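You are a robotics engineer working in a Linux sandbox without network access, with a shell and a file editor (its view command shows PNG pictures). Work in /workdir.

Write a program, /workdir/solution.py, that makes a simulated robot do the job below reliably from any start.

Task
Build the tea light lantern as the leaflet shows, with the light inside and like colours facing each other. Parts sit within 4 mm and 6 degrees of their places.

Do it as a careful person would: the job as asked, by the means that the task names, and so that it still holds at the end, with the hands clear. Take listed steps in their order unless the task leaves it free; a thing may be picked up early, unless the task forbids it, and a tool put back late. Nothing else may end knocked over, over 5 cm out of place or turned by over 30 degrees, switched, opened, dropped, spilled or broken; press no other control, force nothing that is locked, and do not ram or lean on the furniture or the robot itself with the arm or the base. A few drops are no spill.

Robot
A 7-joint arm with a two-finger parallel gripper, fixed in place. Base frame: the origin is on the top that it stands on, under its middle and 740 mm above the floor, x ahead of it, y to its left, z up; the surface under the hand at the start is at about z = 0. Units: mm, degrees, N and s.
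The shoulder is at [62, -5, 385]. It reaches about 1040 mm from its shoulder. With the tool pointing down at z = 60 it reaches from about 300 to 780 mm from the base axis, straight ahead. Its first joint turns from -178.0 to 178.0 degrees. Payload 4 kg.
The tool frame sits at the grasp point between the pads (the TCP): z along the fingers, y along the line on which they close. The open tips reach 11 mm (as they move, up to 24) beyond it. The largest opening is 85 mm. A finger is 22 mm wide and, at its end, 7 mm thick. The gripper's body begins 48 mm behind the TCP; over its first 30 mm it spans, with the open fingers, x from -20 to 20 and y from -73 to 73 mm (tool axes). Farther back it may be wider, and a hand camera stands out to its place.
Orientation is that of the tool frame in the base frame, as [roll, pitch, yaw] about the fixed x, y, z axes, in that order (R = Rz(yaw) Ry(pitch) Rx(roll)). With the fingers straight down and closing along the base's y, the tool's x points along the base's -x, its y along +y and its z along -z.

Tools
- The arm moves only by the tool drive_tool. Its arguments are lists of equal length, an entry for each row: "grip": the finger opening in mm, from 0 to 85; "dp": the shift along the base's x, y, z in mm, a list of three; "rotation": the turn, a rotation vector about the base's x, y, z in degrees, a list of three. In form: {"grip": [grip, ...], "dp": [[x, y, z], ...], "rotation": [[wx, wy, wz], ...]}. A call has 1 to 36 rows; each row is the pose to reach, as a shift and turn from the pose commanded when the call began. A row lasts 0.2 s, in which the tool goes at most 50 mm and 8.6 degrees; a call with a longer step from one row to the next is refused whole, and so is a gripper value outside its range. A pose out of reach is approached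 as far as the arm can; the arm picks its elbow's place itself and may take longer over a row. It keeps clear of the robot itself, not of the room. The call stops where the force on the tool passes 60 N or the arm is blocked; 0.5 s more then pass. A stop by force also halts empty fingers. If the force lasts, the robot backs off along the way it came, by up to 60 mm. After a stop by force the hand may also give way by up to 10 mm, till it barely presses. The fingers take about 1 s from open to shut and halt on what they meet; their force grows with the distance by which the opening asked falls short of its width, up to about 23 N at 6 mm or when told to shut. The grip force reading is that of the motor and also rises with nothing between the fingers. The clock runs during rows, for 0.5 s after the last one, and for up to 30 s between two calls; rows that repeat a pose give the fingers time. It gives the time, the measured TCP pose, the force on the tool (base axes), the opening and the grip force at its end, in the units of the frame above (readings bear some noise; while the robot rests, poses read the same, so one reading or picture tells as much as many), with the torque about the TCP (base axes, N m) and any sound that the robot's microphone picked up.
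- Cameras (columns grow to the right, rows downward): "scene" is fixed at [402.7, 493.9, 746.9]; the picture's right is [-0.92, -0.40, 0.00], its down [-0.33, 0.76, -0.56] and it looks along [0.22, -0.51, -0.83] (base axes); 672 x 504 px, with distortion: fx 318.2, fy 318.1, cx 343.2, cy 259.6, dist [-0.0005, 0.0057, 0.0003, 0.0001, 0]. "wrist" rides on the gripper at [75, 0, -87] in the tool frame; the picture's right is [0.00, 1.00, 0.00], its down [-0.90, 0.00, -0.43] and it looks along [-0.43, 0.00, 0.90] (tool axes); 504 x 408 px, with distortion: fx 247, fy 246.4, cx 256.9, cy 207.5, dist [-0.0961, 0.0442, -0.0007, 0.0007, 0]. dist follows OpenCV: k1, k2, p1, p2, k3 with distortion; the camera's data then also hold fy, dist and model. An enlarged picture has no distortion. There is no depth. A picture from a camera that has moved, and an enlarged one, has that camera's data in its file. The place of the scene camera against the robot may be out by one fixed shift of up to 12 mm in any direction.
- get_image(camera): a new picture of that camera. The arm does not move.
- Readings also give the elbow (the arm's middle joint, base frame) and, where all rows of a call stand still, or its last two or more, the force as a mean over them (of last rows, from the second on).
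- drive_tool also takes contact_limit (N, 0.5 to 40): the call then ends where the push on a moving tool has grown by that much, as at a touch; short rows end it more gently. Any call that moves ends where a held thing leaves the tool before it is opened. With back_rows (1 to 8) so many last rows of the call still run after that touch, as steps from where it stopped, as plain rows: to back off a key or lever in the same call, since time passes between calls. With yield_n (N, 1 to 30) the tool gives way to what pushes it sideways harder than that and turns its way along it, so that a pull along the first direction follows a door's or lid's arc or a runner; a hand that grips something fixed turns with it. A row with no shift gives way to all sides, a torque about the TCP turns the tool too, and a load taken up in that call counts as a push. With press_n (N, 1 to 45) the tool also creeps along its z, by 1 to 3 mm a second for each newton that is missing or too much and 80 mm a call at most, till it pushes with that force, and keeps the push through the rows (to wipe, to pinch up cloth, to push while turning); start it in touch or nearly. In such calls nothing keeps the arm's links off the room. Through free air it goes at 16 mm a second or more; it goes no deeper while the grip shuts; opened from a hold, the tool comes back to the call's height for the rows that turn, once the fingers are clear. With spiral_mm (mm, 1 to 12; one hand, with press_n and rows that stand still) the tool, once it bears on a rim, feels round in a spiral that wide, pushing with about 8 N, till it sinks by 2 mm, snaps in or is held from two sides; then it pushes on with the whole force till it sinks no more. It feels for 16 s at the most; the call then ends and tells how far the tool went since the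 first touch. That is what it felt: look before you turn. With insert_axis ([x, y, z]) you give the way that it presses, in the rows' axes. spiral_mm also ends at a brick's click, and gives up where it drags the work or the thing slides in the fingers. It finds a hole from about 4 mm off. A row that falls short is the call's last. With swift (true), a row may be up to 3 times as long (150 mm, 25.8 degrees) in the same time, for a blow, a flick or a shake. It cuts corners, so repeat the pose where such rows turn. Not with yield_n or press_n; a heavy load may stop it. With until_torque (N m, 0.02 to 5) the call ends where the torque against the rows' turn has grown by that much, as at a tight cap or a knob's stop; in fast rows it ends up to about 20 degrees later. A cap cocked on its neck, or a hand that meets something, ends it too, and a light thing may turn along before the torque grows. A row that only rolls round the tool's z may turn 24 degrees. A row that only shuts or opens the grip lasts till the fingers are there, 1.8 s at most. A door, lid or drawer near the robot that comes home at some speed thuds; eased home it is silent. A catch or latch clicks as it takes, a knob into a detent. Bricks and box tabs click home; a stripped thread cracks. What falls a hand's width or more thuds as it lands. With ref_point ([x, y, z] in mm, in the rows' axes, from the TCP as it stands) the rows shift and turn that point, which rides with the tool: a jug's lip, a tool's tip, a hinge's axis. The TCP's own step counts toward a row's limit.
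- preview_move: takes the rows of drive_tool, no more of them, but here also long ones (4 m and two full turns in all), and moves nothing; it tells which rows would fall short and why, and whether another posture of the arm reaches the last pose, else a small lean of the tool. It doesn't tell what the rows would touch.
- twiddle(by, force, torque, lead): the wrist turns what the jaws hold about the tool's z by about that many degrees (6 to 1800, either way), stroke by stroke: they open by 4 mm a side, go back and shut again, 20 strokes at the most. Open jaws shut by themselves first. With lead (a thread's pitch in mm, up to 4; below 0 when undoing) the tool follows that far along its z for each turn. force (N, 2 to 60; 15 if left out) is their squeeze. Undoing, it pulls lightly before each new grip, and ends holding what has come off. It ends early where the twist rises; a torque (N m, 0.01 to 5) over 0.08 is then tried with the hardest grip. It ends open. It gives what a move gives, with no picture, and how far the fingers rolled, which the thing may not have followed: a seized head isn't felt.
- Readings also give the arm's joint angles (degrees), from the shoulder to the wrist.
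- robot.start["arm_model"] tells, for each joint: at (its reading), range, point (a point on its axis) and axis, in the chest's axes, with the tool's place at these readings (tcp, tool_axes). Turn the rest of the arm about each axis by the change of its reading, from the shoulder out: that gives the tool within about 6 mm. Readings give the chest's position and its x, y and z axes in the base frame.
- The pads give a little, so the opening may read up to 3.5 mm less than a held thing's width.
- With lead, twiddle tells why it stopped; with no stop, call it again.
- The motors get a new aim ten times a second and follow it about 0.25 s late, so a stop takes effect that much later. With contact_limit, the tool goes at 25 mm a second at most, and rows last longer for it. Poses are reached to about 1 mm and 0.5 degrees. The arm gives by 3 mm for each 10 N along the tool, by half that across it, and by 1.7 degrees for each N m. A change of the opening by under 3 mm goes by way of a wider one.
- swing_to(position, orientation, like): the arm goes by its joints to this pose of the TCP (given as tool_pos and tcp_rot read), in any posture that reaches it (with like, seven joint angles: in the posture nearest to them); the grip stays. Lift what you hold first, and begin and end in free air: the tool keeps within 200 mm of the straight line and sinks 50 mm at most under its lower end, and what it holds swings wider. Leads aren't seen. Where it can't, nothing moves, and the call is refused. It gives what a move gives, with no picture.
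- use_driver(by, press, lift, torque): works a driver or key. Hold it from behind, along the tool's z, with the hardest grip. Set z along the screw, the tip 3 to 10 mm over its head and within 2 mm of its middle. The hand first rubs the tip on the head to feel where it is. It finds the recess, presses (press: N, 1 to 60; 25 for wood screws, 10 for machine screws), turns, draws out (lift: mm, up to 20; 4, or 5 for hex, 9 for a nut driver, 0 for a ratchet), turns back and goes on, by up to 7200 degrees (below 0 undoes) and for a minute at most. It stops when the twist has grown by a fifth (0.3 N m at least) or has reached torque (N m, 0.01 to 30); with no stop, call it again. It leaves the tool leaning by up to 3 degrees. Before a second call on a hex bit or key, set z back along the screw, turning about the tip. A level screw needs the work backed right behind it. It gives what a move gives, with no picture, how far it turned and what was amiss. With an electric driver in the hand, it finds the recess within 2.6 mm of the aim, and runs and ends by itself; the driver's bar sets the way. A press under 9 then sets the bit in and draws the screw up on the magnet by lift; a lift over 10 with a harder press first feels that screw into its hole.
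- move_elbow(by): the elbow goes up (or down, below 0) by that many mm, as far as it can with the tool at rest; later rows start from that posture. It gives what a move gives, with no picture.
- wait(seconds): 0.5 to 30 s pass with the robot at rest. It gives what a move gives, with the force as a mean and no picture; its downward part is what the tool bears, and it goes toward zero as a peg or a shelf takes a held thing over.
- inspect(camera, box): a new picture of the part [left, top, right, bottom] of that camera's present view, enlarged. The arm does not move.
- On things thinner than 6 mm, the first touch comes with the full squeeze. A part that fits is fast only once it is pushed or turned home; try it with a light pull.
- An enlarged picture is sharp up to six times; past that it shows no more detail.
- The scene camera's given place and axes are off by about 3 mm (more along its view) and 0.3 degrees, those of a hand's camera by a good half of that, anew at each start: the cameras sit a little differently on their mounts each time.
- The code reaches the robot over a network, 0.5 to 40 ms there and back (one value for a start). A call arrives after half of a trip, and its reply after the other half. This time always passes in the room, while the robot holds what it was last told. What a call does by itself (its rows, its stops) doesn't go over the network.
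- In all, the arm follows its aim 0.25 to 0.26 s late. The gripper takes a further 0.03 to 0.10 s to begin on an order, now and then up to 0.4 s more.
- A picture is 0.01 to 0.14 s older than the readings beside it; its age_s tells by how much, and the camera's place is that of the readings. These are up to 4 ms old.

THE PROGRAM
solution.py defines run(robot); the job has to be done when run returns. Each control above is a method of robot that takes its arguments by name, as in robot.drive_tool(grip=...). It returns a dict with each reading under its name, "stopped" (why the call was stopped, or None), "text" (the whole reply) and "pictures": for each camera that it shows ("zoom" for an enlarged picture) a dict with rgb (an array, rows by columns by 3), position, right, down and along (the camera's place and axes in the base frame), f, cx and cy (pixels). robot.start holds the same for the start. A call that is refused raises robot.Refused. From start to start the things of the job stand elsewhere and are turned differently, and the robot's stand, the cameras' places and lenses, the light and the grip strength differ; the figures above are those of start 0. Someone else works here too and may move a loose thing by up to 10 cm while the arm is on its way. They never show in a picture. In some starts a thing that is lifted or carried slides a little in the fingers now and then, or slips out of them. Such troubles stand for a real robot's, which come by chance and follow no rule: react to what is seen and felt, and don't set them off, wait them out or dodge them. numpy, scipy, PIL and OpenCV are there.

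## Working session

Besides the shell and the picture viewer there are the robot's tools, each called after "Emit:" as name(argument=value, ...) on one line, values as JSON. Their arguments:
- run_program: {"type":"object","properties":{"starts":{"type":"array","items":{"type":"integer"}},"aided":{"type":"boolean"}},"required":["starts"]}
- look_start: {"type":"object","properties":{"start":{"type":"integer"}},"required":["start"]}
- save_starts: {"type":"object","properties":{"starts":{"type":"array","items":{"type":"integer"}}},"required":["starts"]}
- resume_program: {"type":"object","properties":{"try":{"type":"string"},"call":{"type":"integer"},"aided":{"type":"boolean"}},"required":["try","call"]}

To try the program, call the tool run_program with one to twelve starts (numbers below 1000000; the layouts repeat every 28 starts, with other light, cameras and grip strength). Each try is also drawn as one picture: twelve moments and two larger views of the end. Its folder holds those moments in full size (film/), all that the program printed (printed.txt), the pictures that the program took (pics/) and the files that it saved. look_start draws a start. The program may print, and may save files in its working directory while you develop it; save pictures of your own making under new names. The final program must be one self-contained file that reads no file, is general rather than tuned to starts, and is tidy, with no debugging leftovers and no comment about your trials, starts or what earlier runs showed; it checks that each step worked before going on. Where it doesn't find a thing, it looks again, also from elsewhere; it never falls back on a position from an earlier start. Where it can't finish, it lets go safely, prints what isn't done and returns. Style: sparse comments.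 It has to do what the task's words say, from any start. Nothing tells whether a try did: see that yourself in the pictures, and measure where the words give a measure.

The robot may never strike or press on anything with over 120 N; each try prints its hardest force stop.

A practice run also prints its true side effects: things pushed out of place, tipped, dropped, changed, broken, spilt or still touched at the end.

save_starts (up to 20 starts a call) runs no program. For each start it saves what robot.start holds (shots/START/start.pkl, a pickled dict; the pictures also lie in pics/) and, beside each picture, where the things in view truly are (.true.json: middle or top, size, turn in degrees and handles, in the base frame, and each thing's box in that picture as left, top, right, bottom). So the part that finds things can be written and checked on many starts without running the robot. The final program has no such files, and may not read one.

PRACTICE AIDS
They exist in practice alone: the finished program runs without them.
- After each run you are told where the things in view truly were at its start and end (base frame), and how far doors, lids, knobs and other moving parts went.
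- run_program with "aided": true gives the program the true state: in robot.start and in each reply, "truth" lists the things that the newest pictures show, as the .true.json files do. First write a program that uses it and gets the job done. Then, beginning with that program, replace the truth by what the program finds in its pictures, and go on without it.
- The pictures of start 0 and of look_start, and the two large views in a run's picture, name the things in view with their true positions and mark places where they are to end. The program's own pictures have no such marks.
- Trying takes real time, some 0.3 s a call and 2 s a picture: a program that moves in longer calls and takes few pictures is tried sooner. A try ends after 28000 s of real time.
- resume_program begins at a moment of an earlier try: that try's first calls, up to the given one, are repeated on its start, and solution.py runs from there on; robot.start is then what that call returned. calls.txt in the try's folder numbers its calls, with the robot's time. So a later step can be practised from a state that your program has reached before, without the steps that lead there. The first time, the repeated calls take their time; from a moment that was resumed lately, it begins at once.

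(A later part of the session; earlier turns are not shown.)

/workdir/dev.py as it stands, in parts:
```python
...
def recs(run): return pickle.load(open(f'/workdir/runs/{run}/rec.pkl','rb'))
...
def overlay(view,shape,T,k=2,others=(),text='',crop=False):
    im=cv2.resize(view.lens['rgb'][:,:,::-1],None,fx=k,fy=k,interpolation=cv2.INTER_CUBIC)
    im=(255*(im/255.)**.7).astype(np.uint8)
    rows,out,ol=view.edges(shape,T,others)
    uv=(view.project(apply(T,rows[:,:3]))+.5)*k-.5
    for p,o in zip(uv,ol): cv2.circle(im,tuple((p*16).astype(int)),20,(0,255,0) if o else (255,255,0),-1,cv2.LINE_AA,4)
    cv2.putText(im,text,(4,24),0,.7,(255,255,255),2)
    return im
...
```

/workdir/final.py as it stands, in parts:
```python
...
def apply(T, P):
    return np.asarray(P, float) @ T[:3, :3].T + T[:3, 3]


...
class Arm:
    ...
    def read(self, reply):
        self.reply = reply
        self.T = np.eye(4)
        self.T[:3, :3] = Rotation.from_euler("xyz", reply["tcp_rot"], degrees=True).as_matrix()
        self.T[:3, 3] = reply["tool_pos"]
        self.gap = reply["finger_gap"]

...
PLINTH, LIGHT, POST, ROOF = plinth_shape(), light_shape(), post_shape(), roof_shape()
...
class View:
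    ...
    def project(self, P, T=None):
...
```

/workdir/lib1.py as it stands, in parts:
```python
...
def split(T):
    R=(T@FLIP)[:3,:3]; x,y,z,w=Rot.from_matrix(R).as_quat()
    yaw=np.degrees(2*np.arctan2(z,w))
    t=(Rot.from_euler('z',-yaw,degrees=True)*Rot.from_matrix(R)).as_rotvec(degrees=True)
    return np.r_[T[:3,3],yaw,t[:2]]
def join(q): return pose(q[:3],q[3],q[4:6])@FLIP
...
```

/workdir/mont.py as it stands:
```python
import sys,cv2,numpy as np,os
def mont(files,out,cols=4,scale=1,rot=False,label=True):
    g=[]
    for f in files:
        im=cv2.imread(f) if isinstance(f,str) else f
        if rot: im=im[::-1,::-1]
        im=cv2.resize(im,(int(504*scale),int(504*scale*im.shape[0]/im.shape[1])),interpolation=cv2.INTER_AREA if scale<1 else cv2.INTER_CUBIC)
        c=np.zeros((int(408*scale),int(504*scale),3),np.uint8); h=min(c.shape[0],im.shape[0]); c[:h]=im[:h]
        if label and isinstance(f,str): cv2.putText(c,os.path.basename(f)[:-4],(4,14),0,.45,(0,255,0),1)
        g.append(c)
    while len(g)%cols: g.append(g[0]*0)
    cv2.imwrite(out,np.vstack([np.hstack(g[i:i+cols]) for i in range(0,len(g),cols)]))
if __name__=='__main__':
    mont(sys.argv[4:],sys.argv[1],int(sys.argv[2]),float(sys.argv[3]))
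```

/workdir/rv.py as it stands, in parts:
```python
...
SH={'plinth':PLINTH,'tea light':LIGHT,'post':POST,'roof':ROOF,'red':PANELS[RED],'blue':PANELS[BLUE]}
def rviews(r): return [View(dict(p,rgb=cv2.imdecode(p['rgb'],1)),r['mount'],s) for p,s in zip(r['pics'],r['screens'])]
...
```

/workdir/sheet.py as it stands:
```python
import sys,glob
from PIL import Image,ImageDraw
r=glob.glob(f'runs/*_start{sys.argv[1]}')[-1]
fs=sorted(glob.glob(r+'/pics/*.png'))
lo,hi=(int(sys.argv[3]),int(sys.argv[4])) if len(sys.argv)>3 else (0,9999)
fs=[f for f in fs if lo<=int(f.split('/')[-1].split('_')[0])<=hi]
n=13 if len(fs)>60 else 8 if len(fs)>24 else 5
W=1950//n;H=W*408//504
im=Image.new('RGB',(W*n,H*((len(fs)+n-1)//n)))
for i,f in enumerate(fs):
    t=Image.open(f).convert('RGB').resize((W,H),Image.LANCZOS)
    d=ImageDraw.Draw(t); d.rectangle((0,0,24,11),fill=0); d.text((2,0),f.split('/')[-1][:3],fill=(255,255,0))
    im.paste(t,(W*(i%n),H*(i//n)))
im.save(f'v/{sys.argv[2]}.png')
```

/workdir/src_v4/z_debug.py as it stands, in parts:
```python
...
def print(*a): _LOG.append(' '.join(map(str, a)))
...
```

```bash
cd /workdir && cat > seq.py <<'E'
import sys,glob,json,numpy as np
for r in sorted(glob.glob(f'runs/{sys.argv[1]}_*')):
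    js=sorted(glob.glob(r+'/pics/*_zoom.json'))
    if not js: continue
    ids=[int(j.split('/')[-1][:3]) for j in js]
    print(r,len(js),' '.join(map(str,np.diff(ids))))
E
python seq.py 038
```

```text
runs/038_start1000 112 1 2 4 2 3 2 5 3 3 4 3 7 6 3 9 4 1 2 8 9 3 10 4 1 2 6 5 2 12 3 1 3 5 5 3 11 3 1 3 6 5 2 10 2 2 6 2 2 10 2 2 10 2 3 1 2 10 4 3 5 3 1 3 4 6 3 10 4 1 2 5 4 3 10 3 1 3 6 4 2 11 3 1 3 1 2 1 2 1 3 1 2 1 2 1 2 1 2 1 2 2 2 4 1 2 7 4 2 6 3 1
runs/038_start1001 102 1 2 3 2 2 3 4 3 3 4 2 5 5 3 11 3 1 3 6 6 2 8 3 1 3 7 4 3 4 4 1 3 11 6 3 10 2 2 8 3 1 3 5 5 5 6 4 1 2 7 4 2 8 3 1 3 5 10 2 8 3 1 2 7 7 2 11 3 1 3 4 7 2 6 3 1 3 1 2 1 2 1 3 1 2 1 2 1 2 1 2 1 2 1 2 10 5 2 9 4 1
runs/038_start1002 102 1 3 4 2 3 2 5 4 3 4 2 3 2 3 5 6 2 11 4 1 2 7 5 3 11 3 1 3 8 5 3 11 3 1 3 5 6 4 10 4 1 2 3 5 4 5 3 1 2 5 4 2 5 3 1 2 7 5 3 7 3 1 3 5 4 2 11 3 1 3 6 5 2 9 3 1 3 1 2 1 3 1 2 1 2 1 2 1 2 1 2 1 2 1 2 5 5 2 5 3 1
runs/038_start1003 99 1 4 2 2 4 3 4 3 3 4 3 5 6 2 7 4 1 3 6 5 2 5 3 1 3 5 4 3 6 3 1 4 8 4 3 5 4 1 3 4 4 3 7 4 1 2 6 4 3 11 3 1 2 9 4 3 11 3 1 2 3 5 2 8 3 1 3 7 5 3 8 3 1 4 1 2 1 2 1 2 1 2 1 2 1 2 1 2 1 2 1 2 4 4 2 6 3 1
runs/038_start1004 117 1 5 4 2 3 2 5 2 4 3 3 2 5 4 4 12 3 10 4 1 2 5 6 2 5 3 1 3 8 4 3 11 3 1 3 3 6 2 11 3 1 4 7 5 2 10 2 2 10 2 2 6 4 1 2 7 5 2 6 3 1 3 5 6 2 11 3 1 2 9 4 2 10 3 1 3 6 4 3 10 3 1 3 1 4 1 2 1 2 1 2 1 2 1 2 1 2 1 2 1 2 3 5 6 2 2 3 2 2 2 5 4 3 9 3 1
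runs/038_start1005 99 1 2 3 2 2 3 4 3 3 4 3 6 9 2 11 4 1 2 8 5 2 8 3 1 4 5 8 2 12 3 1 2 9 4 2 12 3 1 2 6 4 5 10 3 1 2 4 5 2 11 4 1 3 3 6 2 6 3 1 2 7 6 2 5 3 1 2 6 5 2 6 3 1 3 1 2 1 2 1 2 1 2 1 2 1 2 1 2 1 2 2 2 3 4 2 4 3 1
runs/038_start1006 102 1 4 2 2 4 2 5 3 3 5 4 5 6 3 10 4 1 3 5 5 2 6 4 1 2 4 5 2 5 3 1 4 4 4 3 11 3 1 4 3 5 2 10 2 2 5 3 1 3 4 4 3 10 3 1 3 3 5 2 8 3 1 2 4 6 2 11 3 1 3 6 5 4 8 3 1 4 1 2 1 2 1 2 1 2 1 2 1 2 1 2 1 2 1 2 5 4 2 6 3 1
runs/038_start1007 114 1 3 3 3 3 2 5 4 3 4 3 11 5 3 6 3 1 3 8 6 3 6 3 1 3 3 5 2 12 3 1 3 3 5 2 10 2 2 10 2 3 9 2 3 3 2 2 11 3 1 3 5 10 7 6 3 1 3 4 5 3 4 3 1 4 5 4 3 10 4 1 2 5 7 2 10 4 1 2 7 5 3 10 3 1 4 1 2 1 2 1 2 1 2 1 2 1 2 2 2 4 1 2 1 2 1 2 4 9 2 6 3 1
runs/038_start1008 99 1 2 3 2 2 3 4 4 3 4 3 4 7 3 9 4 1 2 4 5 3 12 3 1 3 8 4 4 12 3 1 3 4 6 5 5 4 1 3 10 11 3 9 4 1 3 10 6 2 7 3 1 3 8 4 2 11 4 1 2 3 9 2 7 4 1 2 3 6 2 9 3 1 3 1 2 1 2 1 2 1 2 1 2 1 2 1 2 1 2 1 3 4 4 2 10 3 1
runs/038_start1009 102 1 2 3 2 2 3 4 3 3 4 3 5 6 3 10 4 1 3 8 5 3 4 4 1 2 5 6 2 11 3 1 2 5 6 2 10 2 2 8 3 1 3 3 7 4 8 3 1 2 7 5 3 5 3 1 3 9 5 2 9 3 1 2 4 5 2 11 3 1 2 5 6 2 5 3 1 4 1 2 1 2 1 2 1 2 1 2 1 2 1 2 1 2 1 2 5 5 2 9 4 1
runs/038_start1010 104 1 2 3 2 2 3 6 3 3 4 2 5 4 3 10 4 1 3 8 6 1 12 5 5 7 3 6 3 1 2 10 5 3 11 3 1 4 6 5 2 11 4 1 3 8 4 3 10 4 1 3 6 4 2 10 3 1 3 8 6 2 11 3 1 2 10 6 2 11 3 1 2 5 5 2 6 3 1 4 1 2 1 2 1 2 1 2 1 2 1 2 1 2 1 2 1 2 10 6 2 10 3 1
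```

```bash
cd /workdir && cat > hops.py <<'E'
import glob,re,sys
tot=0;multi=[]
for d in sorted(glob.glob('runs/03[1-7]_start*')):
    try: L=open(d+'/log.txt').read().split('\n')
    except: continue
    idx=[i for i,l in enumerate(L) if l.startswith('# lower')]
    for i in idx:
        g=[];j=i+1
        while j<len(L) and not L[j].startswith('#'):
            if 'gauge<lower' in L[j]: g.append(L[j])
            j+=1
        if g and ' post ' in g[0]:
            tot+=1
            if len(g)>2: multi.append((d,i,j,g))
print(tot,len(multi))
for d,i,j,g in multi:
    print(d,i,j,len(g),re.sub(r'.*K ','K ',g[0])[:130])
E
python hops.py; python sheet.py 1010 s1 60 130
```

```text
270 41
runs/031_start112 121 192 16 K [231.  30.  86.] yaw 179.9 tilt 0.4 moved [ 0.53 -0.46  0.33] ERR [ 1.37 -0.09  0.42] 180.0 2
runs/031_start112 239 259 4 K [42. 43. 90.] yaw -0.5 tilt 0.3 moved [ 0.09 -0.21  0.21] ERR [-0.72 -2.01  0.01] -1.0 2
runs/031_start113 138 181 10 K [43. 42. 90.] yaw 179.9 tilt 0.1 moved [ 0.01  0.26 -0.23] ERR [0.45 2.16 0.77] 180.0 2
runs/031_start114 143 164 4 K [42. 41. 90.] yaw -179.9 tilt 1.4 moved [-0.16 -0.8  -0.03] ERR [-0.22 -0.2   0.48] -180.0 1
runs/031_start116 157 195 11 K [42. 40. 91.] yaw 179.7 tilt 1.8 moved [-0.12 -1.62  0.27] ERR [0.1  0.37 0.73] 180.0 2
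runs/031_start117 149 170 4 K [44. 42. 91.] yaw 89.3 tilt 0.6 moved [-0.24 -0.19  0.19] ERR [ 2.28 -0.17  0.79] 89.0 2
runs/031_start120 140 161 4 K [43. 41. 90.] yaw 90.0 tilt 1.2 moved [-1.41 -0.22 -0.05] ERR [-0.03 -0.48  0.18] 90.0 1
runs/031_start122 142 162 4 K [41. 40. 90.] yaw -179.8 tilt 1.5 moved [-0.38 -1.86 -0.78] ERR [ 0.31 -0.51  0.46] -180.0 2
runs/031_start123 136 162 4 K [42. 41. 90.] yaw 180.0 tilt 1.2 moved [-0.22 -1.83 -0.51] ERR [-0.24  0.01  0.31] -180.0 1
runs/032_start210 137 160 4 K [-41.  40.  91.] yaw 89.7 tilt 1.5 moved [ 0.22  1.65 -0.21] ERR [-0.43  0.74  0.6 ] 90.0 2
runs/032_start210 180 206 4 K [42. 41. 90.] yaw -0.3 tilt 1.6 moved [-0.15  1.1  -0.13] ERR [-0.16  0.59  0.37] 0.0 2
runs/032_start241 123 149 4 K [43. 42. 90.] yaw 180.0 tilt 0.1 moved [-0.05  0.29  0.21] ERR [ 0.82  0.97 -0.13] -180.0 2
runs/032_start250 138 157 4 K [-41.  43.  90.] yaw 90.1 tilt 0.1 moved [ 0.14 -0.18 -0.07] ERR [-0.04  0.68 -0.92] 90.0 0
runs/032_start250 179 205 4 K [42. 42. 90.] yaw 0.3 tilt 0.5 moved [-0.27  0.15  0.17] ERR [-0.3  -1.54  0.52] 0.0 2
runs/032_start261 149 163 4 K [41. 40. 90.] yaw -179.7 tilt 1.7 moved [-0.8  -1.32 -2.47] ERR [-1.06  0.35  0.54] 180.0 2
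runs/034_start300 222 241 4 K [42. 40. 90.] yaw 179.7 tilt 1.1 moved [ 0.05 -1.39 -0.06] ERR [ 0.17 -0.12  0.19] 180.0 1
runs/034_start303 137 242 39 K [-43.  40.  90.] yaw 89.2 tilt 1.2 moved [ 0.19  2.12 -0.39] ERR [ 1.14  0.41 -0.03] 89.0 1
runs/034_start304 183 203 4 K [42. 41. 91.] yaw -0.3 tilt 1.9 moved [ 0.45  1.51 -0.01] ERR [-0.54  0.31  0.72] 0.0 2
runs/034_start305 145 171 4 K [43. 42. 91.] yaw 179.8 tilt 0.5 moved [-0.66  0.11 -0.77] ERR [0.43 2.67 0.99] 180.0 2
runs/034_start306 72 88 4 K [-41. -41.  90.] yaw 179.9 tilt 1.4 moved [-0.87 -0.35 -0.2 ] ERR [0.4  0.06 0.29] 180.0 1
runs/034_start306 108 132 5 K [ 41. -42.  90.] yaw -90.2 tilt 0.3 moved [0.27 0.17 0.32] ERR [-0.34  0.25 -0.65] -90.0 0
runs/034_start306 152 215 17 K [-42.  40.  90.] yaw 89.4 tilt 1.1 moved [ 0.2   1.86 -0.64] ERR [0.13 0.79 0.27] 89.0 1
runs/034_start306 236 276 10 K [41. 40. 90.] yaw -0.2 tilt 1.4 moved [-0.    1.93 -0.18] ERR [0.37 0.17 0.03] 0.0 2
runs/034_start308 64 90 4 K [-40. -42.  90.] yaw -180.0 tilt 1.9 moved [-1.3  -0.43 -0.24] ERR [0.17 0.09 0.44] -180.0 2
runs/034_start308 135 161 4 K [-43.  40.  91.] yaw 89.6 tilt 1.5 moved [ 0.19  1.8  -0.69] ERR [0.5  0.21 0.89] 90.0 2
runs/034_start308 181 196 4 K [42. 40. 91.] yaw -0.4 tilt 1.8 moved [ 0.05  1.73 -0.14] ERR [ 0.11 -0.19  0.92] -1.0 2
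runs/034_start310 142 188 10 K [42. 41. 90.] yaw -179.9 tilt 1.4 moved [-0.27 -1.23 -0.05] ERR [0.05 0.87 0.61] -180.0 1
runs/035_start320 325 345 4 K [42. 41. 90.] yaw 179.8 tilt 1.6 moved [-0.38 -1.02  0.6 ] ERR [ 0.18 -0.31  0.93] 180.0 2
runs/035_start321 354 377 4 K [42. 41. 91.] yaw 180.0 tilt 1.1 moved [-0.18 -0.53  0.44] ERR [-0.03  0.54  0.61] -180.0 1
runs/035_start322 242 262 4 K [-42.  43.  91.] yaw 89.6 tilt 0.2 moved [ 0.13 -0.18  0.07] ERR [ 0.36 -2.05  0.53] 90.0 2
runs/035_start322 283 299 4 K [42. 41. 90.] yaw -0.4 tilt 1.6 moved [0.29 1.03 0.43] ERR [0.04 0.39 0.29] 0.0 2
runs/035_start323 259 277 4 K [42. 40. 91.] yaw 180.0 tilt 1.6 moved [-0.06 -1.2   0.27] ERR [-0.76 -0.78  0.83] 180.0 2
runs/036_start400 130 158 7 K [43. 42. 90.] yaw 89.6 tilt 0.2 moved [-0.02 -0.17  0.29] ERR [1.26 0.86 0.44] 90.0 2
runs/036_start402 127 148 4 K [42. 39. 90.] yaw -179.7 tilt 1.1 moved [ 0.11 -2.04 -0.01] ERR [-0.25 -0.3   0.52] -180.0 1
runs/036_start403 148 171 4 K [43. 41. 91.] yaw 179.8 tilt 1.8 moved [-0.4  -1.9  -0.04] ERR [-0.56  0.41  1.18] 180.0 2
runs/036_start404 143 167 4 K [43. 41. 90.] yaw 179.9 tilt 1.7 moved [ 0.02 -1.08  0.11] ERR [0.59 0.65 0.4 ] 180.0 2
runs/036_start408 138 154 4 K [43. 40. 91.] yaw -179.4 tilt 1.5 moved [ 0.04 -0.96  0.29] ERR [-0.27  0.33  0.84] -180.0 1
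runs/037_start500 167 188 4 K [42. 41. 90.] yaw 0.1 tilt 1.2 moved [0.17 1.41 0.03] ERR [-0.08 -0.61  0.4 ] 0.0 1
runs/037_start503 159 207 10 K [42. 42. 91.] yaw -179.9 tilt 0.2 moved [-0.11  0.31  0.79] ERR [0.28 2.21 1.69] 180.0 2
runs/037_start504 170 191 4 K [41. 40. 90.] yaw -0.2 tilt 2.1 moved [ 0.08  1.2  -0.07] ERR [0.02 0.52 0.34] 0.0 2
runs/037_start508 123 159 10 K [42. 39. 91.] yaw -179.8 tilt 1.5 moved [-0.33 -1.8  -0.32] ERR [-0.27  0.01  0.87] -180.0 2
```

View /workdir/v/s1.png

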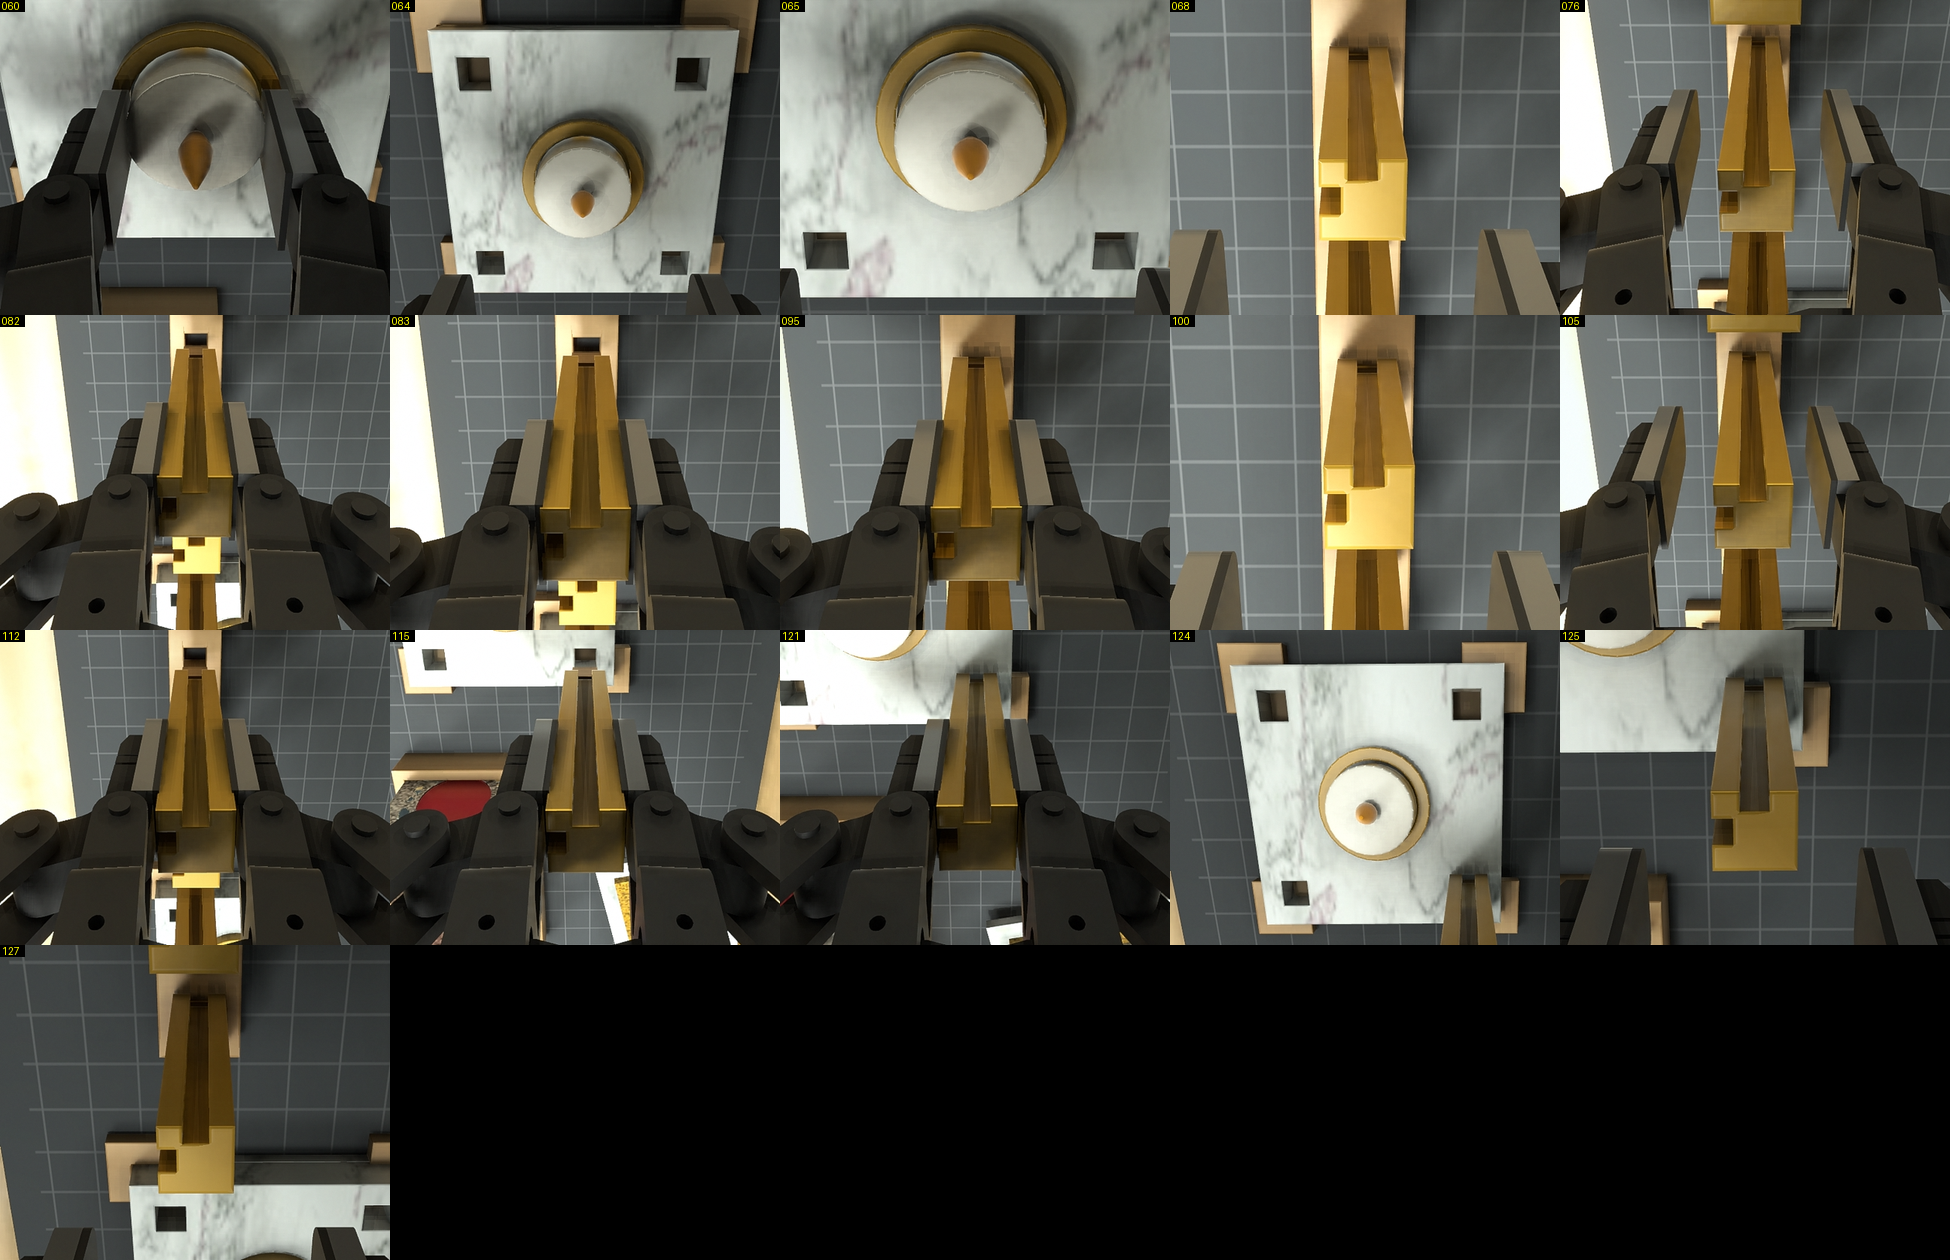

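```bash
cd /workdir && sed -n 120,175p runs/034_start303/log.txt | cut -c1-200; echo ....; sed -n 112,150p runs/036_start402/log.txt | cut -c1-200; cat rv.py
```

```text
# PLAN 6 std [ 0.  0. 79.] lean 5>5 goal [-42.  42.  74.] [-0. -0.  1.] entry 17
    152.6 travel [268.27 235.81 191.94] err [-0.77 -0.31  0.46] F [-0.7, -0.1, 0.1] g 39.7  [ 50  24   6 125 -10  35 -36] el [174 126 772]  
  @28 152.6 post see<approach q 0.84 [268.98 236.01  69.57] K [230.  30.  70.] yaw -179.9 tilt 0.3 moved [0.71 0.2  0.13] ERR [-0.02  1.01 -0.43] 180.0 0
# descend post 152.6 call 109
    155.1 follow [269.86 236.68 156.59] err [ 0.04 -0.48  0.91] F [0.5, 0.5, 0.2] g 39.7 5 [ 48  29   4 126 -12  29 -34] el [202 148 754]  
    156.0 follow [269.38 236.79 156.33] err [ 0.32  0.41 -0.13] F [-0.5, -0.3, 0.3] g 39.7 5 [ 48  29   4 126 -12  29 -34] el [200 153 751]  
    156.9 follow [269.02 236.29 156.85] err [-0.02 -0.39  0.45] F [0.2, -0.2, 0.1] g 39.7 5 [ 48  29   4 126 -12  29 -34] el [201 150 751]  
    159.7 follow [269.02 236.1  109.85] err [ 0.08  0.1  -0.25] F [0.1, 0.0, 0.8] g 39.7 5 [ 46  37   2 128 -14  20 -32] el [238 178 720]  
  @29 159.7 post see<descend q 0.89 [269.05 236.52  69.25] K [230.  29.  69.] yaw 179.9 tilt 0.5 moved [ 0.08  0.52 -0.31] ERR [ 0.05  1.52 -0.75] 180.0 0
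    161.0 follow [269.16 236.38 108.14] err [-0.06 -0.08  0.66] F [-0.1, 0.7, 0.1] g 39.7 5 [ 46  37   2 128 -14  20 -32] el [239 179 721]  
    161.9 follow [269.29 236.6  106.91] err [-0.19 -0.4  -0.61] F [-0.2, 0.3, 0.3] g 39.7 5 [ 46  37   2 128 -14  19 -32] el [241 182 721]  
# take post 161.9 call 116
    163.2 grip [269.29 236.6  106.91] err [-0.19 -0.3  -0.31] F [-0.13, -0.12, 0.08] g 18.1  [ 46  37   2 128 -14  20 -31] el [242 179 719]  
    165.7 follow [269.29 236.6  151.91] err [0.41 0.1  0.39] F [0.5, -0.3, -0.1] g 18.1 15 [ 48  30   4 126 -12  28 -33] el [206 151 749]  
  @30 165.7 post gauge<take q 0.94 [269.86 237.74 115.04] K [229.  28. 115.] yaw 180.0 tilt 0.9 moved [0.14 1.17 0.09] ERR [-0.14  1.74  0.04] -180.0 1
# carry 165.7 call 119
    169.8 travel [539.9  223.76 155.7 ] err [0.   0.04 0.3 ] F [-0.2, 0.7, -0.4] g 18.1  [ 39  46  29  92 -34  49 -86] el [304 189 674]  
  @31 169.8 post gauge<carry q 0.74 [541.02 221.78 119.2 ] K [-42.  44. 119.] yaw 90.1 tilt 2.0 moved [-0.37 -1.6   0.44] ERR [ 1.02 -1.22  0.2 ] 90.0 1
# lower 169.8 call 121
    171.9 follow [540.33 224.01 131.01] err [-0.33 -0.11  0.49] F [-0.8, -0.3, 0.2] g 18.1 5 [ 37  48  26  93 -37  45 -83] el [319 186 662]  
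    172.8 follow [540.45 224.02 130.9 ] err [-0.05 -0.12  0.9 ] F [0.7, 0.6, 0.8] g 18.1 5 [ 37  48  26  93 -37  44 -82] el [314 183 662]  
    173.7 follow [540.6  224.08 130.61] err [-0.2  -0.18  0.99] F [0.2, -1.1, -0.1] g 18.1 5 [ 37  48  26  93 -37  45 -83] el [317 186 662]  
    175.3 follow [540.6  224.08 127.2 ] err [0.3  0.02 0.  ] F [0.1, 0.2, 0.0] g 18.1 4 [ 37  49  26  93 -37  45 -82] el [317 185 659] STOP stopped in row 5: the force on the tool changed by as much a
  @32 175.3 post gauge<lower q 0.77 [542.14 225.41  89.97] K [-43.  40.  90.] yaw 89.2 tilt 1.2 moved [ 0.19  2.12 -0.39] ERR [ 1.14  0.41 -0.03] 89.0 1
    176.9 follow [540.6  224.08 127.2 ] err [ 0.3  -0.08  0.  ] F [-0.3, -0.1, 1.2] g 18.1 7 [ 37  49  26  93 -37  45 -82] el [317 185 659] STOP stopped in row 4: the force on the tool changed by as m
  @33 176.9 post gauge<lower q 0.70 [542.06 225.59  89.91] K [-43.  40.  90.] yaw 89.1 tilt 1.2 moved [-0.08  0.28 -0.05] ERR [ 1.06  0.59 -0.09] 89.0 1
    178.2 follow [540.6  224.08 132.74] err [-0.2  -0.58 -0.14] F [-0.1, 0.4, 0.6] g 18.1  [ 37  48  26  93 -37  45 -83] el [318 184 664]  
  @34 178.2 post gauge<lower q 0.80 [541.9  222.8   95.45] K [-43.  43.  96.] yaw 89.1 tilt 0.3 moved [ 0.34 -2.29  0.13] ERR [ 0.9  -1.2  -0.55] 89.0 1
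    179.5 follow [540.24 224.1  132.16] err [-0.04 -0.2   0.04] F [0.1, 0.8, -0.9] g 18.1 5 [ 36  48  25  93 -37  45 -82] el [318 180 662]  
    180.4 follow [540.14 223.88 131.81] err [ 0.06 -0.08  0.29] F [0.0, -0.2, -0.8] g 18.1 5 [ 36  48  25  93 -37  45 -82] el [318 180 662]  
    182.1 follow [540.14 223.88 127.3 ] err [ 0.26 -0.28  0.  ] F [-0.3, -0.9, 0.9] g 18.1 4 [ 36  49  25  93 -38  45 -82] el [321 184 662] STOP stopped in row 6: the force on the tool changed by as m
  @35 182.1 post gauge<lower q 0.78 [541.7  222.97  90.22] K [-42.  42.  90.] yaw 89.7 tilt 0.3 moved [-0.21 -0.26  0.08] ERR [ 0.7  -2.03  0.22] 90.0 2
    183.8 follow [540.14 223.88 127.3 ] err [ 0.46 -0.38  0.  ] F [-0.2, 0.5, 0.6] g 18.1 7 [ 36  49  25  93 -38  45 -82] el [321 184 662] STOP stopped in row 4: the force on the tool changed by as mu
  @36 183.8 post gauge<lower q 0.74 [541.87 222.82  90.29] K [-43.  43.  90.] yaw 89.8 tilt 0.4 moved [-0.03 -0.05  0.06] ERR [ 0.87 -2.18  0.29] 90.0 2
    185.1 follow [540.14 223.88 132.48] err [ 0.16 -0.38 -0.58] F [-0.6, 0.0, 0.4] g 18.1  [ 36  48  25  93 -37  45 -82] el [320 180 661]  
  @37 185.1 post gauge<lower q 0.73 [541.56 222.58  94.92] K [-42.  43.  95.] yaw 89.8 tilt 0.4 moved [-0.01 -0.24  0.03] ERR [ 1.56 -2.42 -0.08] 90.0 2
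    186.4 follow [538.96 224.65 132.19] err [ 0.04 -0.25 -0.59] F [0.0, 0.9, -1.0] g 18.1 5 [ 36  48  25  93 -37  45 -82] el [317 181 662]  
    187.3 follow [538.55 224.89 132.09] err [ 0.45  0.31 -0.29] F [0.0, 0.7, -0.6] g 18.1 5 [ 37  48  26  94 -37  44 -82] el [317 186 664]  
    188.2 follow [538.48 224.26 131.88] err [ 0.12 -0.26  0.02] F [-0.4, -0.1, 0.8] g 18.1 5 [ 37  48  25  93 -37  45 -82] el [316 185 665]  
    189.1 follow [538.56 224.5  131.61] err [-0.06 -0.4   0.29] F [-0.1, -0.1, -0.5] g 18.1 5 [ 37  48  25  93 -37  45 -82] el [316 185 665]  
    190.1 follow [538.7  224.68 131.33] err [-0.1  -0.58  0.67] F [-0.5, 0.8, -0.3] g 18.1 5 [ 37  48  25  93 -37  45 -82] el [316 185 665]  
    191.7 follow [538.7  224.68 127.4 ] err [-0.1  -0.18  0.  ] F [0.6, -0.3, 1.4] g 18.1 4 [ 36  48  25  93 -37  44 -82] el [320 188 661] STOP stopped in row 6: the force on the tool changed by as mu
  @38 191.7 post gauge<lower q 0.65 [539.53 225.74  87.45] K [-40.  40.  88.] yaw 89.8 tilt 3.5 moved [-0.34  2.35 -2.98] ERR [ 0.53  0.74 -3.55] 90.0 2
    193.4 follow [538.7  224.68 127.4 ] err [ 0.3  -0.08  0.  ] F [-0.8, 0.1, 0.0] g 18.1 7 [ 36  49  25  93 -37  44 -82] el [320 183 661] STOP stopped in row 4: the force on the tool changed by as mu
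  @39 193.4 post gauge<lower q 0.62 [539.85 225.69  87.45] K [-41.  40.  88.] yaw 89.7 tilt 3.2 moved [-0.07 -0.15  0.  ] ERR [ 0.85  0.69 -3.55] 90.0 1
    195.3 follow [538.7  224.68 127.2 ] err [0.4  0.22 0.  ] F [0.4, 0.4, 0.6] g 18.1 10 [ 36  49  25  93 -37  44 -82] el [320 183 661] STOP stopped in row 5: the force on the tool changed by as much 
  @40 195.3 post gauge<lower q 0.61 [540.18 225.71  87.25] K [-41.  40.  87.] yaw 89.7 tilt 2.7 moved [ 0.23 -0.28  0.  ] ERR [ 1.18  0.71 -3.75] 90.0 1
    197.6 follow [538.7  224.68 123.9 ] err [0.4  0.22 0.  ] F [0.2, -0.2, -1.6] g 18.1 14 [ 36  49  25  93 -38  44 -82] el [319 183 659] STOP stopped in row 7: the force on the tool changed by as muc
  @41 197.6 post gauge<lower q 0.63 [540.15 225.96  90.53] K [-41.  39.  91.] yaw 89.7 tilt 2.5 moved [ 0.04 -0.04  6.57] ERR [ 1.15  0.96 -2.47] 90.0 0
    198.8 follow [538.7  224.68 128.8 ] err [-0.4   0.22  0.3 ] F [-0.1, 0.3, 0.2] g 18.1  [ 37  48  25  93 -37  45 -82] el [319 184 662]  
  @42 198.8 post gauge<lower q 0.61 [539.4  225.91  95.61] K [-40.  39.  96.] yaw 89.7 tilt 1.7 moved [-0.01  0.31 -0.11] ERR [ 0.4   0.91 -2.39] 90.0 0
    200.1 follow [542.36 223.05 127.68] err [-0.46 -0.25  0.22] F [0.2, 0.7, -0.2] g 18.1 5 [ 38  49  26  92 -36  45 -84] el [315 190 660]  
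    202.1 follow [542.36 223.05 121.2 ] err [-0.06 -0.05  0.  ] F [0.3, 0.1, 0.0] g 18.1 4 [ 38  50  26  92 -36  44 -84] el [319 194 656] STOP stopped in row 7: the force on the tool changed by as muc
  @43 202.1 post gauge<lower q 0.60 [543.41 223.37  87.63] K [-44.  42.  88.] yaw 89.7 tilt 0.1 moved [-0.11  0.18 -0.07] ERR [ 0.41  0.37 -2.37] 90.0 2
  @44 202.1 post gauge<lower q 0.68 [543.32 223.06  87.97] K [-44.  42.  88.] yaw 91.0 tilt 0.4 moved [-0.19 -0.13  0.27] ERR [ 0.32  0.06 -2.03] 90.0 2
    204.1 follow [542.36 223.05 121.1 ] err [0.24 0.15 0.  ] F [-0.6, -0.8, 0.7] g 18.1 7 [ 38  50  26  92 -36  44 -84] el [318 195 653] STOP stopped in row 4: the force on the tool changed by as much
....
  @28 131.1 post see<approach q 0.99 [727.51 215.39  69.72] K [178.  30.  70.] yaw 0.1 tilt 0.1 moved [-0.36  0.27  0.  ] ERR [-0.49  0.39 -0.28] 0.0 0
# descend post 131.1 call 98
    133.5 follow [728.17 215.41 158.24] err [-0.47  1.19  0.16] F [0.3, 0.5, -1.0] g 39.4 5 [ 22  68  23  37 -27  77 -97] el [428 142 540]  
    134.4 follow [727.98 214.68 157.53] err [-0.58  0.92 -0.33] F [0.2, 0.3, 0.2] g 39.4 5 [ 22  68  23  37 -27  77 -97] el [427 141 538]  
    137.2 follow [728.05 214.68 110.53] err [0.05 1.12 1.07] F [-0.4, 0.3, 0.1] g 39.4 5 [ 22  71  22  39 -27  72 -96] el [432 145 520]  
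  @29 137.2 post see<descend q 0.94 [727.62 215.02  69.69] K [178.  30.  69.] yaw -0.0 tilt 0.1 moved [ 0.1  -0.37 -0.03] ERR [-0.38  0.02 -0.31] 0.0 0
    138.4 follow [727.5  213.94 106.12] err [0.5  0.46 0.48] F [0.1, -0.1, 0.2] g 39.4 5 [ 22  72  22  39 -28  72 -96] el [433 143 516]  
    139.3 follow [727.24 214.34 106.48] err [0.86 1.16 0.22] F [-0.7, -0.3, 1.3] g 39.4 5 [ 22  72  22  39 -28  72 -96] el [433 144 514]  
    140.2 follow [726.91 214.07 106.77] err [0.29 0.63 0.93] F [0.3, 0.2, -0.2] g 39.4 5 [ 22  72  22  39 -27  71 -96] el [435 144 515]  
# take post 140.2 call 105
    141.8 grip [726.91 214.07 106.77] err [ 0.39  0.63 -0.17] F [0.07, 0.05, -0.04] g 18.1  [ 22  72  22  40 -28  71 -96] el [435 144 515]  
    144.3 follow [726.91 214.07 151.77] err [ 0.99  0.43 -0.37] F [-0.9, 0.0, -0.4] g 18.1 15 [ 22  69  23  38 -27  76 -97] el [426 144 537]  
  @30 144.3 post gauge<take q 0.99 [727.69 215.25 114.84] K [178.  30. 115.] yaw -0.0 tilt 0.3 moved [-0.21  0.43  0.35] ERR [-0.31  0.25 -0.16] 0.0 0
# carry 144.3 call 108
    150.0 travel [590.87 227.74 155.21] err [ 0.13  0.46 -0.11] F [0.1, -1.0, 0.1] g 18.1  [21 52 -9 73 13 58 56] el [371 113 642]  
  @31 150.0 post gauge<carry q 0.81 [590.97 229.67 118.45] K [ 41.  45. 118.] yaw 180.0 tilt 1.5 moved [-0.36  2.21 -0.09] ERR [-0.03  1.67  0.45] 180.0 0
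# lower 150.0 call 110
    152.0 follow [591.26 226.03 131.45] err [-0.66  0.57 -0.85] F [0.1, -0.4, -0.7] g 18.1 5 [22 55 -8 73 14 56 55] el [381 124 630]  
    152.9 follow [591.8  225.78 131.89] err [0.   0.92 0.11] F [-0.6, -0.1, 0.1] g 18.1 5 [22 55 -8 73 14 56 55] el [380 126 630]  
    153.9 follow [591.53 225.46 131.49] err [-0.23  1.14  0.31] F [0.2, 0.8, -0.8] g 18.1 5 [22 55 -8 73 14 56 55] el [380 126 630]  
    154.8 follow [591.56 225.21 131.2 ] err [-0.56  1.39 -0.  ] F [0.1, 0.8, 0.3] g 18.1 5 [22 55 -8 73 14 56 55] el [380 126 630]  
    155.8 follow [591.85 224.96 131.28] err [-1.05  0.64  0.12] F [-0.6, 0.2, -0.6] g 18.1 5 [22 55 -8 73 14 56 55] el [380 126 630]  
    156.7 follow [592.26 225.3  131.24] err [-0.16  1.1   0.46] F [0.9, 0.2, 0.2] g 18.1 5 [22 55 -8 73 14 56 56] el [378 123 628]  
    157.7 follow [591.89 225.17 131.01] err [-0.49  0.73  0.19] F [-0.5, -0.8, -1.0] g 18.1 5 [22 55 -8 73 14 56 55] el [380 123 631]  
    159.4 follow [591.89 225.17 127.2 ] err [-0.09 -0.07  0.  ] F [-1.1, -0.5, 0.1] g 18.1 4 [22 55 -8 73 14 56 55] el [384 124 626] STOP stopped in row 6: the force on the tool changed by as much a 
  @32 159.4 post gauge<lower q 0.85 [591.75 223.7   90.52] K [42. 39. 90.] yaw -179.7 tilt 1.1 moved [ 0.11 -2.04 -0.01] ERR [-0.25 -0.3   0.52] -180.0 1
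    161.1 follow [591.89 225.17 127.2 ] err [0.21 0.23 0.  ] F [-0.4, -0.5, 0.8] g 18.1 7 [22 55 -8 73 14 56 55] el [382 123 628] STOP stopped in row 4: the force on the tool changed by as much a 
  @33 161.1 post gauge<lower q 0.88 [592.16 223.82  90.29] K [42. 39. 90.] yaw -179.7 tilt 1.1 moved [ 0.11 -0.18 -0.24] ERR [ 0.16 -0.18  0.29] -180.0 1
    162.2 follow [591.89 225.17 132.56] err [-0.69  0.13 -0.16] F [-0.1, 0.2, -0.7] g 18.1  [22 54 -8 73 14 56 55] el [382 121 631]  
  @34 162.2 post gauge<lower q 0.88 [591.05 223.54  95.25] K [41. 38. 95.] yaw -179.8 tilt 1.4 moved [-0.21 -0.18 -0.24] ERR [ 0.05 -0.46 -0.75] -180.0 1
    163.4 follow [591.93 227.69 132.01] err [-0.23  0.21  0.19] F [-0.2, -0.1, 0.0] g 18.1 5 [21 54 -8 74 14 54 56] el [380 121 634]  
    164.4 follow [591.83 227.59 131.79] err [-0.13  0.31  0.31] F [0.1, -0.3, -1.2] g 18.1 5 [21 54 -9 74 14 55 56] el [377 116 632]  
    166.8 follow [591.83 227.59 119.79] err [-0.23  1.01 -0.19] F [0.1, 0.1, 0.0] g 18.1 4 [21 56 -8 74 14 54 56] el [384 119 625]  
    168.1 follow [591.83 227.59 109.04] err [-0.23  0.31  1.36] F [-0.7, -0.3, 2.7] g 18.1 7 [21 56 -8 74 14 53 56] el [389 121 618]  
  @35 168.1 post gauge<lower q 0.88 [591.68 227.58  73.4 ] K [42. 43. 73.] yaw -179.6 tilt 0.6 moved [0.23 0.6  0.19] ERR [-0.32 -0.42 -0.6 ] -180.0 1
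    169.5 grip [591.83 227.59 109.04] err [-0.03  0.31  0.36] F [0.06, -0.11, 0.58] g 33.8  [21 56 -8 74 14 53 56] el [389 120 621]  
    170.8 follow [591.64 227.59 189.03] err [-0.74 -0.49 -0.13] F [-0.2, 0.3, -0.7] g 33.8  [ 20  50 -10  72  13  62  57] el [363 106 658]  
# seated post 170.8 call 130
  @36 170.8 plinth see_plinth<seated q 0.84 [549.85 185.01  23.16] K [-0. -0. 23.] yaw 0.5 tilt 0.0 moved [0.34 0.27 0.01] ERR [-0.15  0.01  0.16] -180.0 0
# rv.py run k k k ... : overlays of recorded fits
from dev import *
SH={'plinth':PLINTH,'tea light':LIGHT,'post':POST,'roof':ROOF,'red':PANELS[RED],'blue':PANELS[BLUE]}
def rviews(r): return [View(dict(p,rgb=cv2.imdecode(p['rgb'],1)),r['mount'],s) for p,s in zip(r['pics'],r['screens'])]
if __name__=='__main__':
    R=recs(sys.argv[1]); ims=[]
    for k in map(int,sys.argv[2:]):
        r=R[k]
        for v in rviews(r): ims.append(overlay(v,SH[r['name']],r['T'],1,r.get('others',()),'%d %s %.2f'%(k,r['tag'],r['q'])))
    mont(ims,'v/a.png',3,1 if len(ims)<7 else .8)
```

```bash
cd /workdir && cat > t50.py <<'E'
from dev import *
from rv import rviews,SH
ims=[]
for run,ks in (('036_start402',(30,31,32)),('034_start303',(30,31,35))):
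    R=recs(run)
    for k in ks:
        r=R[k]; v=rviews(r)[0]
        im=overlay(v,POST,r['T'],2,r.get('others',()),'%d %s %.2f'%(k,r['tag'],r['q']))
        uv=v.project(apply(r['T'],[(0,0,0)]))[0]*2
        x=int(np.clip(uv[0]-300,0,im.shape[1]-600))
        ims.append(im[:800,x:x+600])
print(R[31].keys())
cv2.imwrite('v/a.png',np.vstack([np.hstack(ims[:3]),np.hstack(ims[3:])]))
E
python t50.py
```

```text
dict_keys(['tag', 'pics', 'screens', 'mount', 'name', 'guess', 'T', 'q', 'truth', 'kit', 'sigma', 'pivot', 'others'])
```

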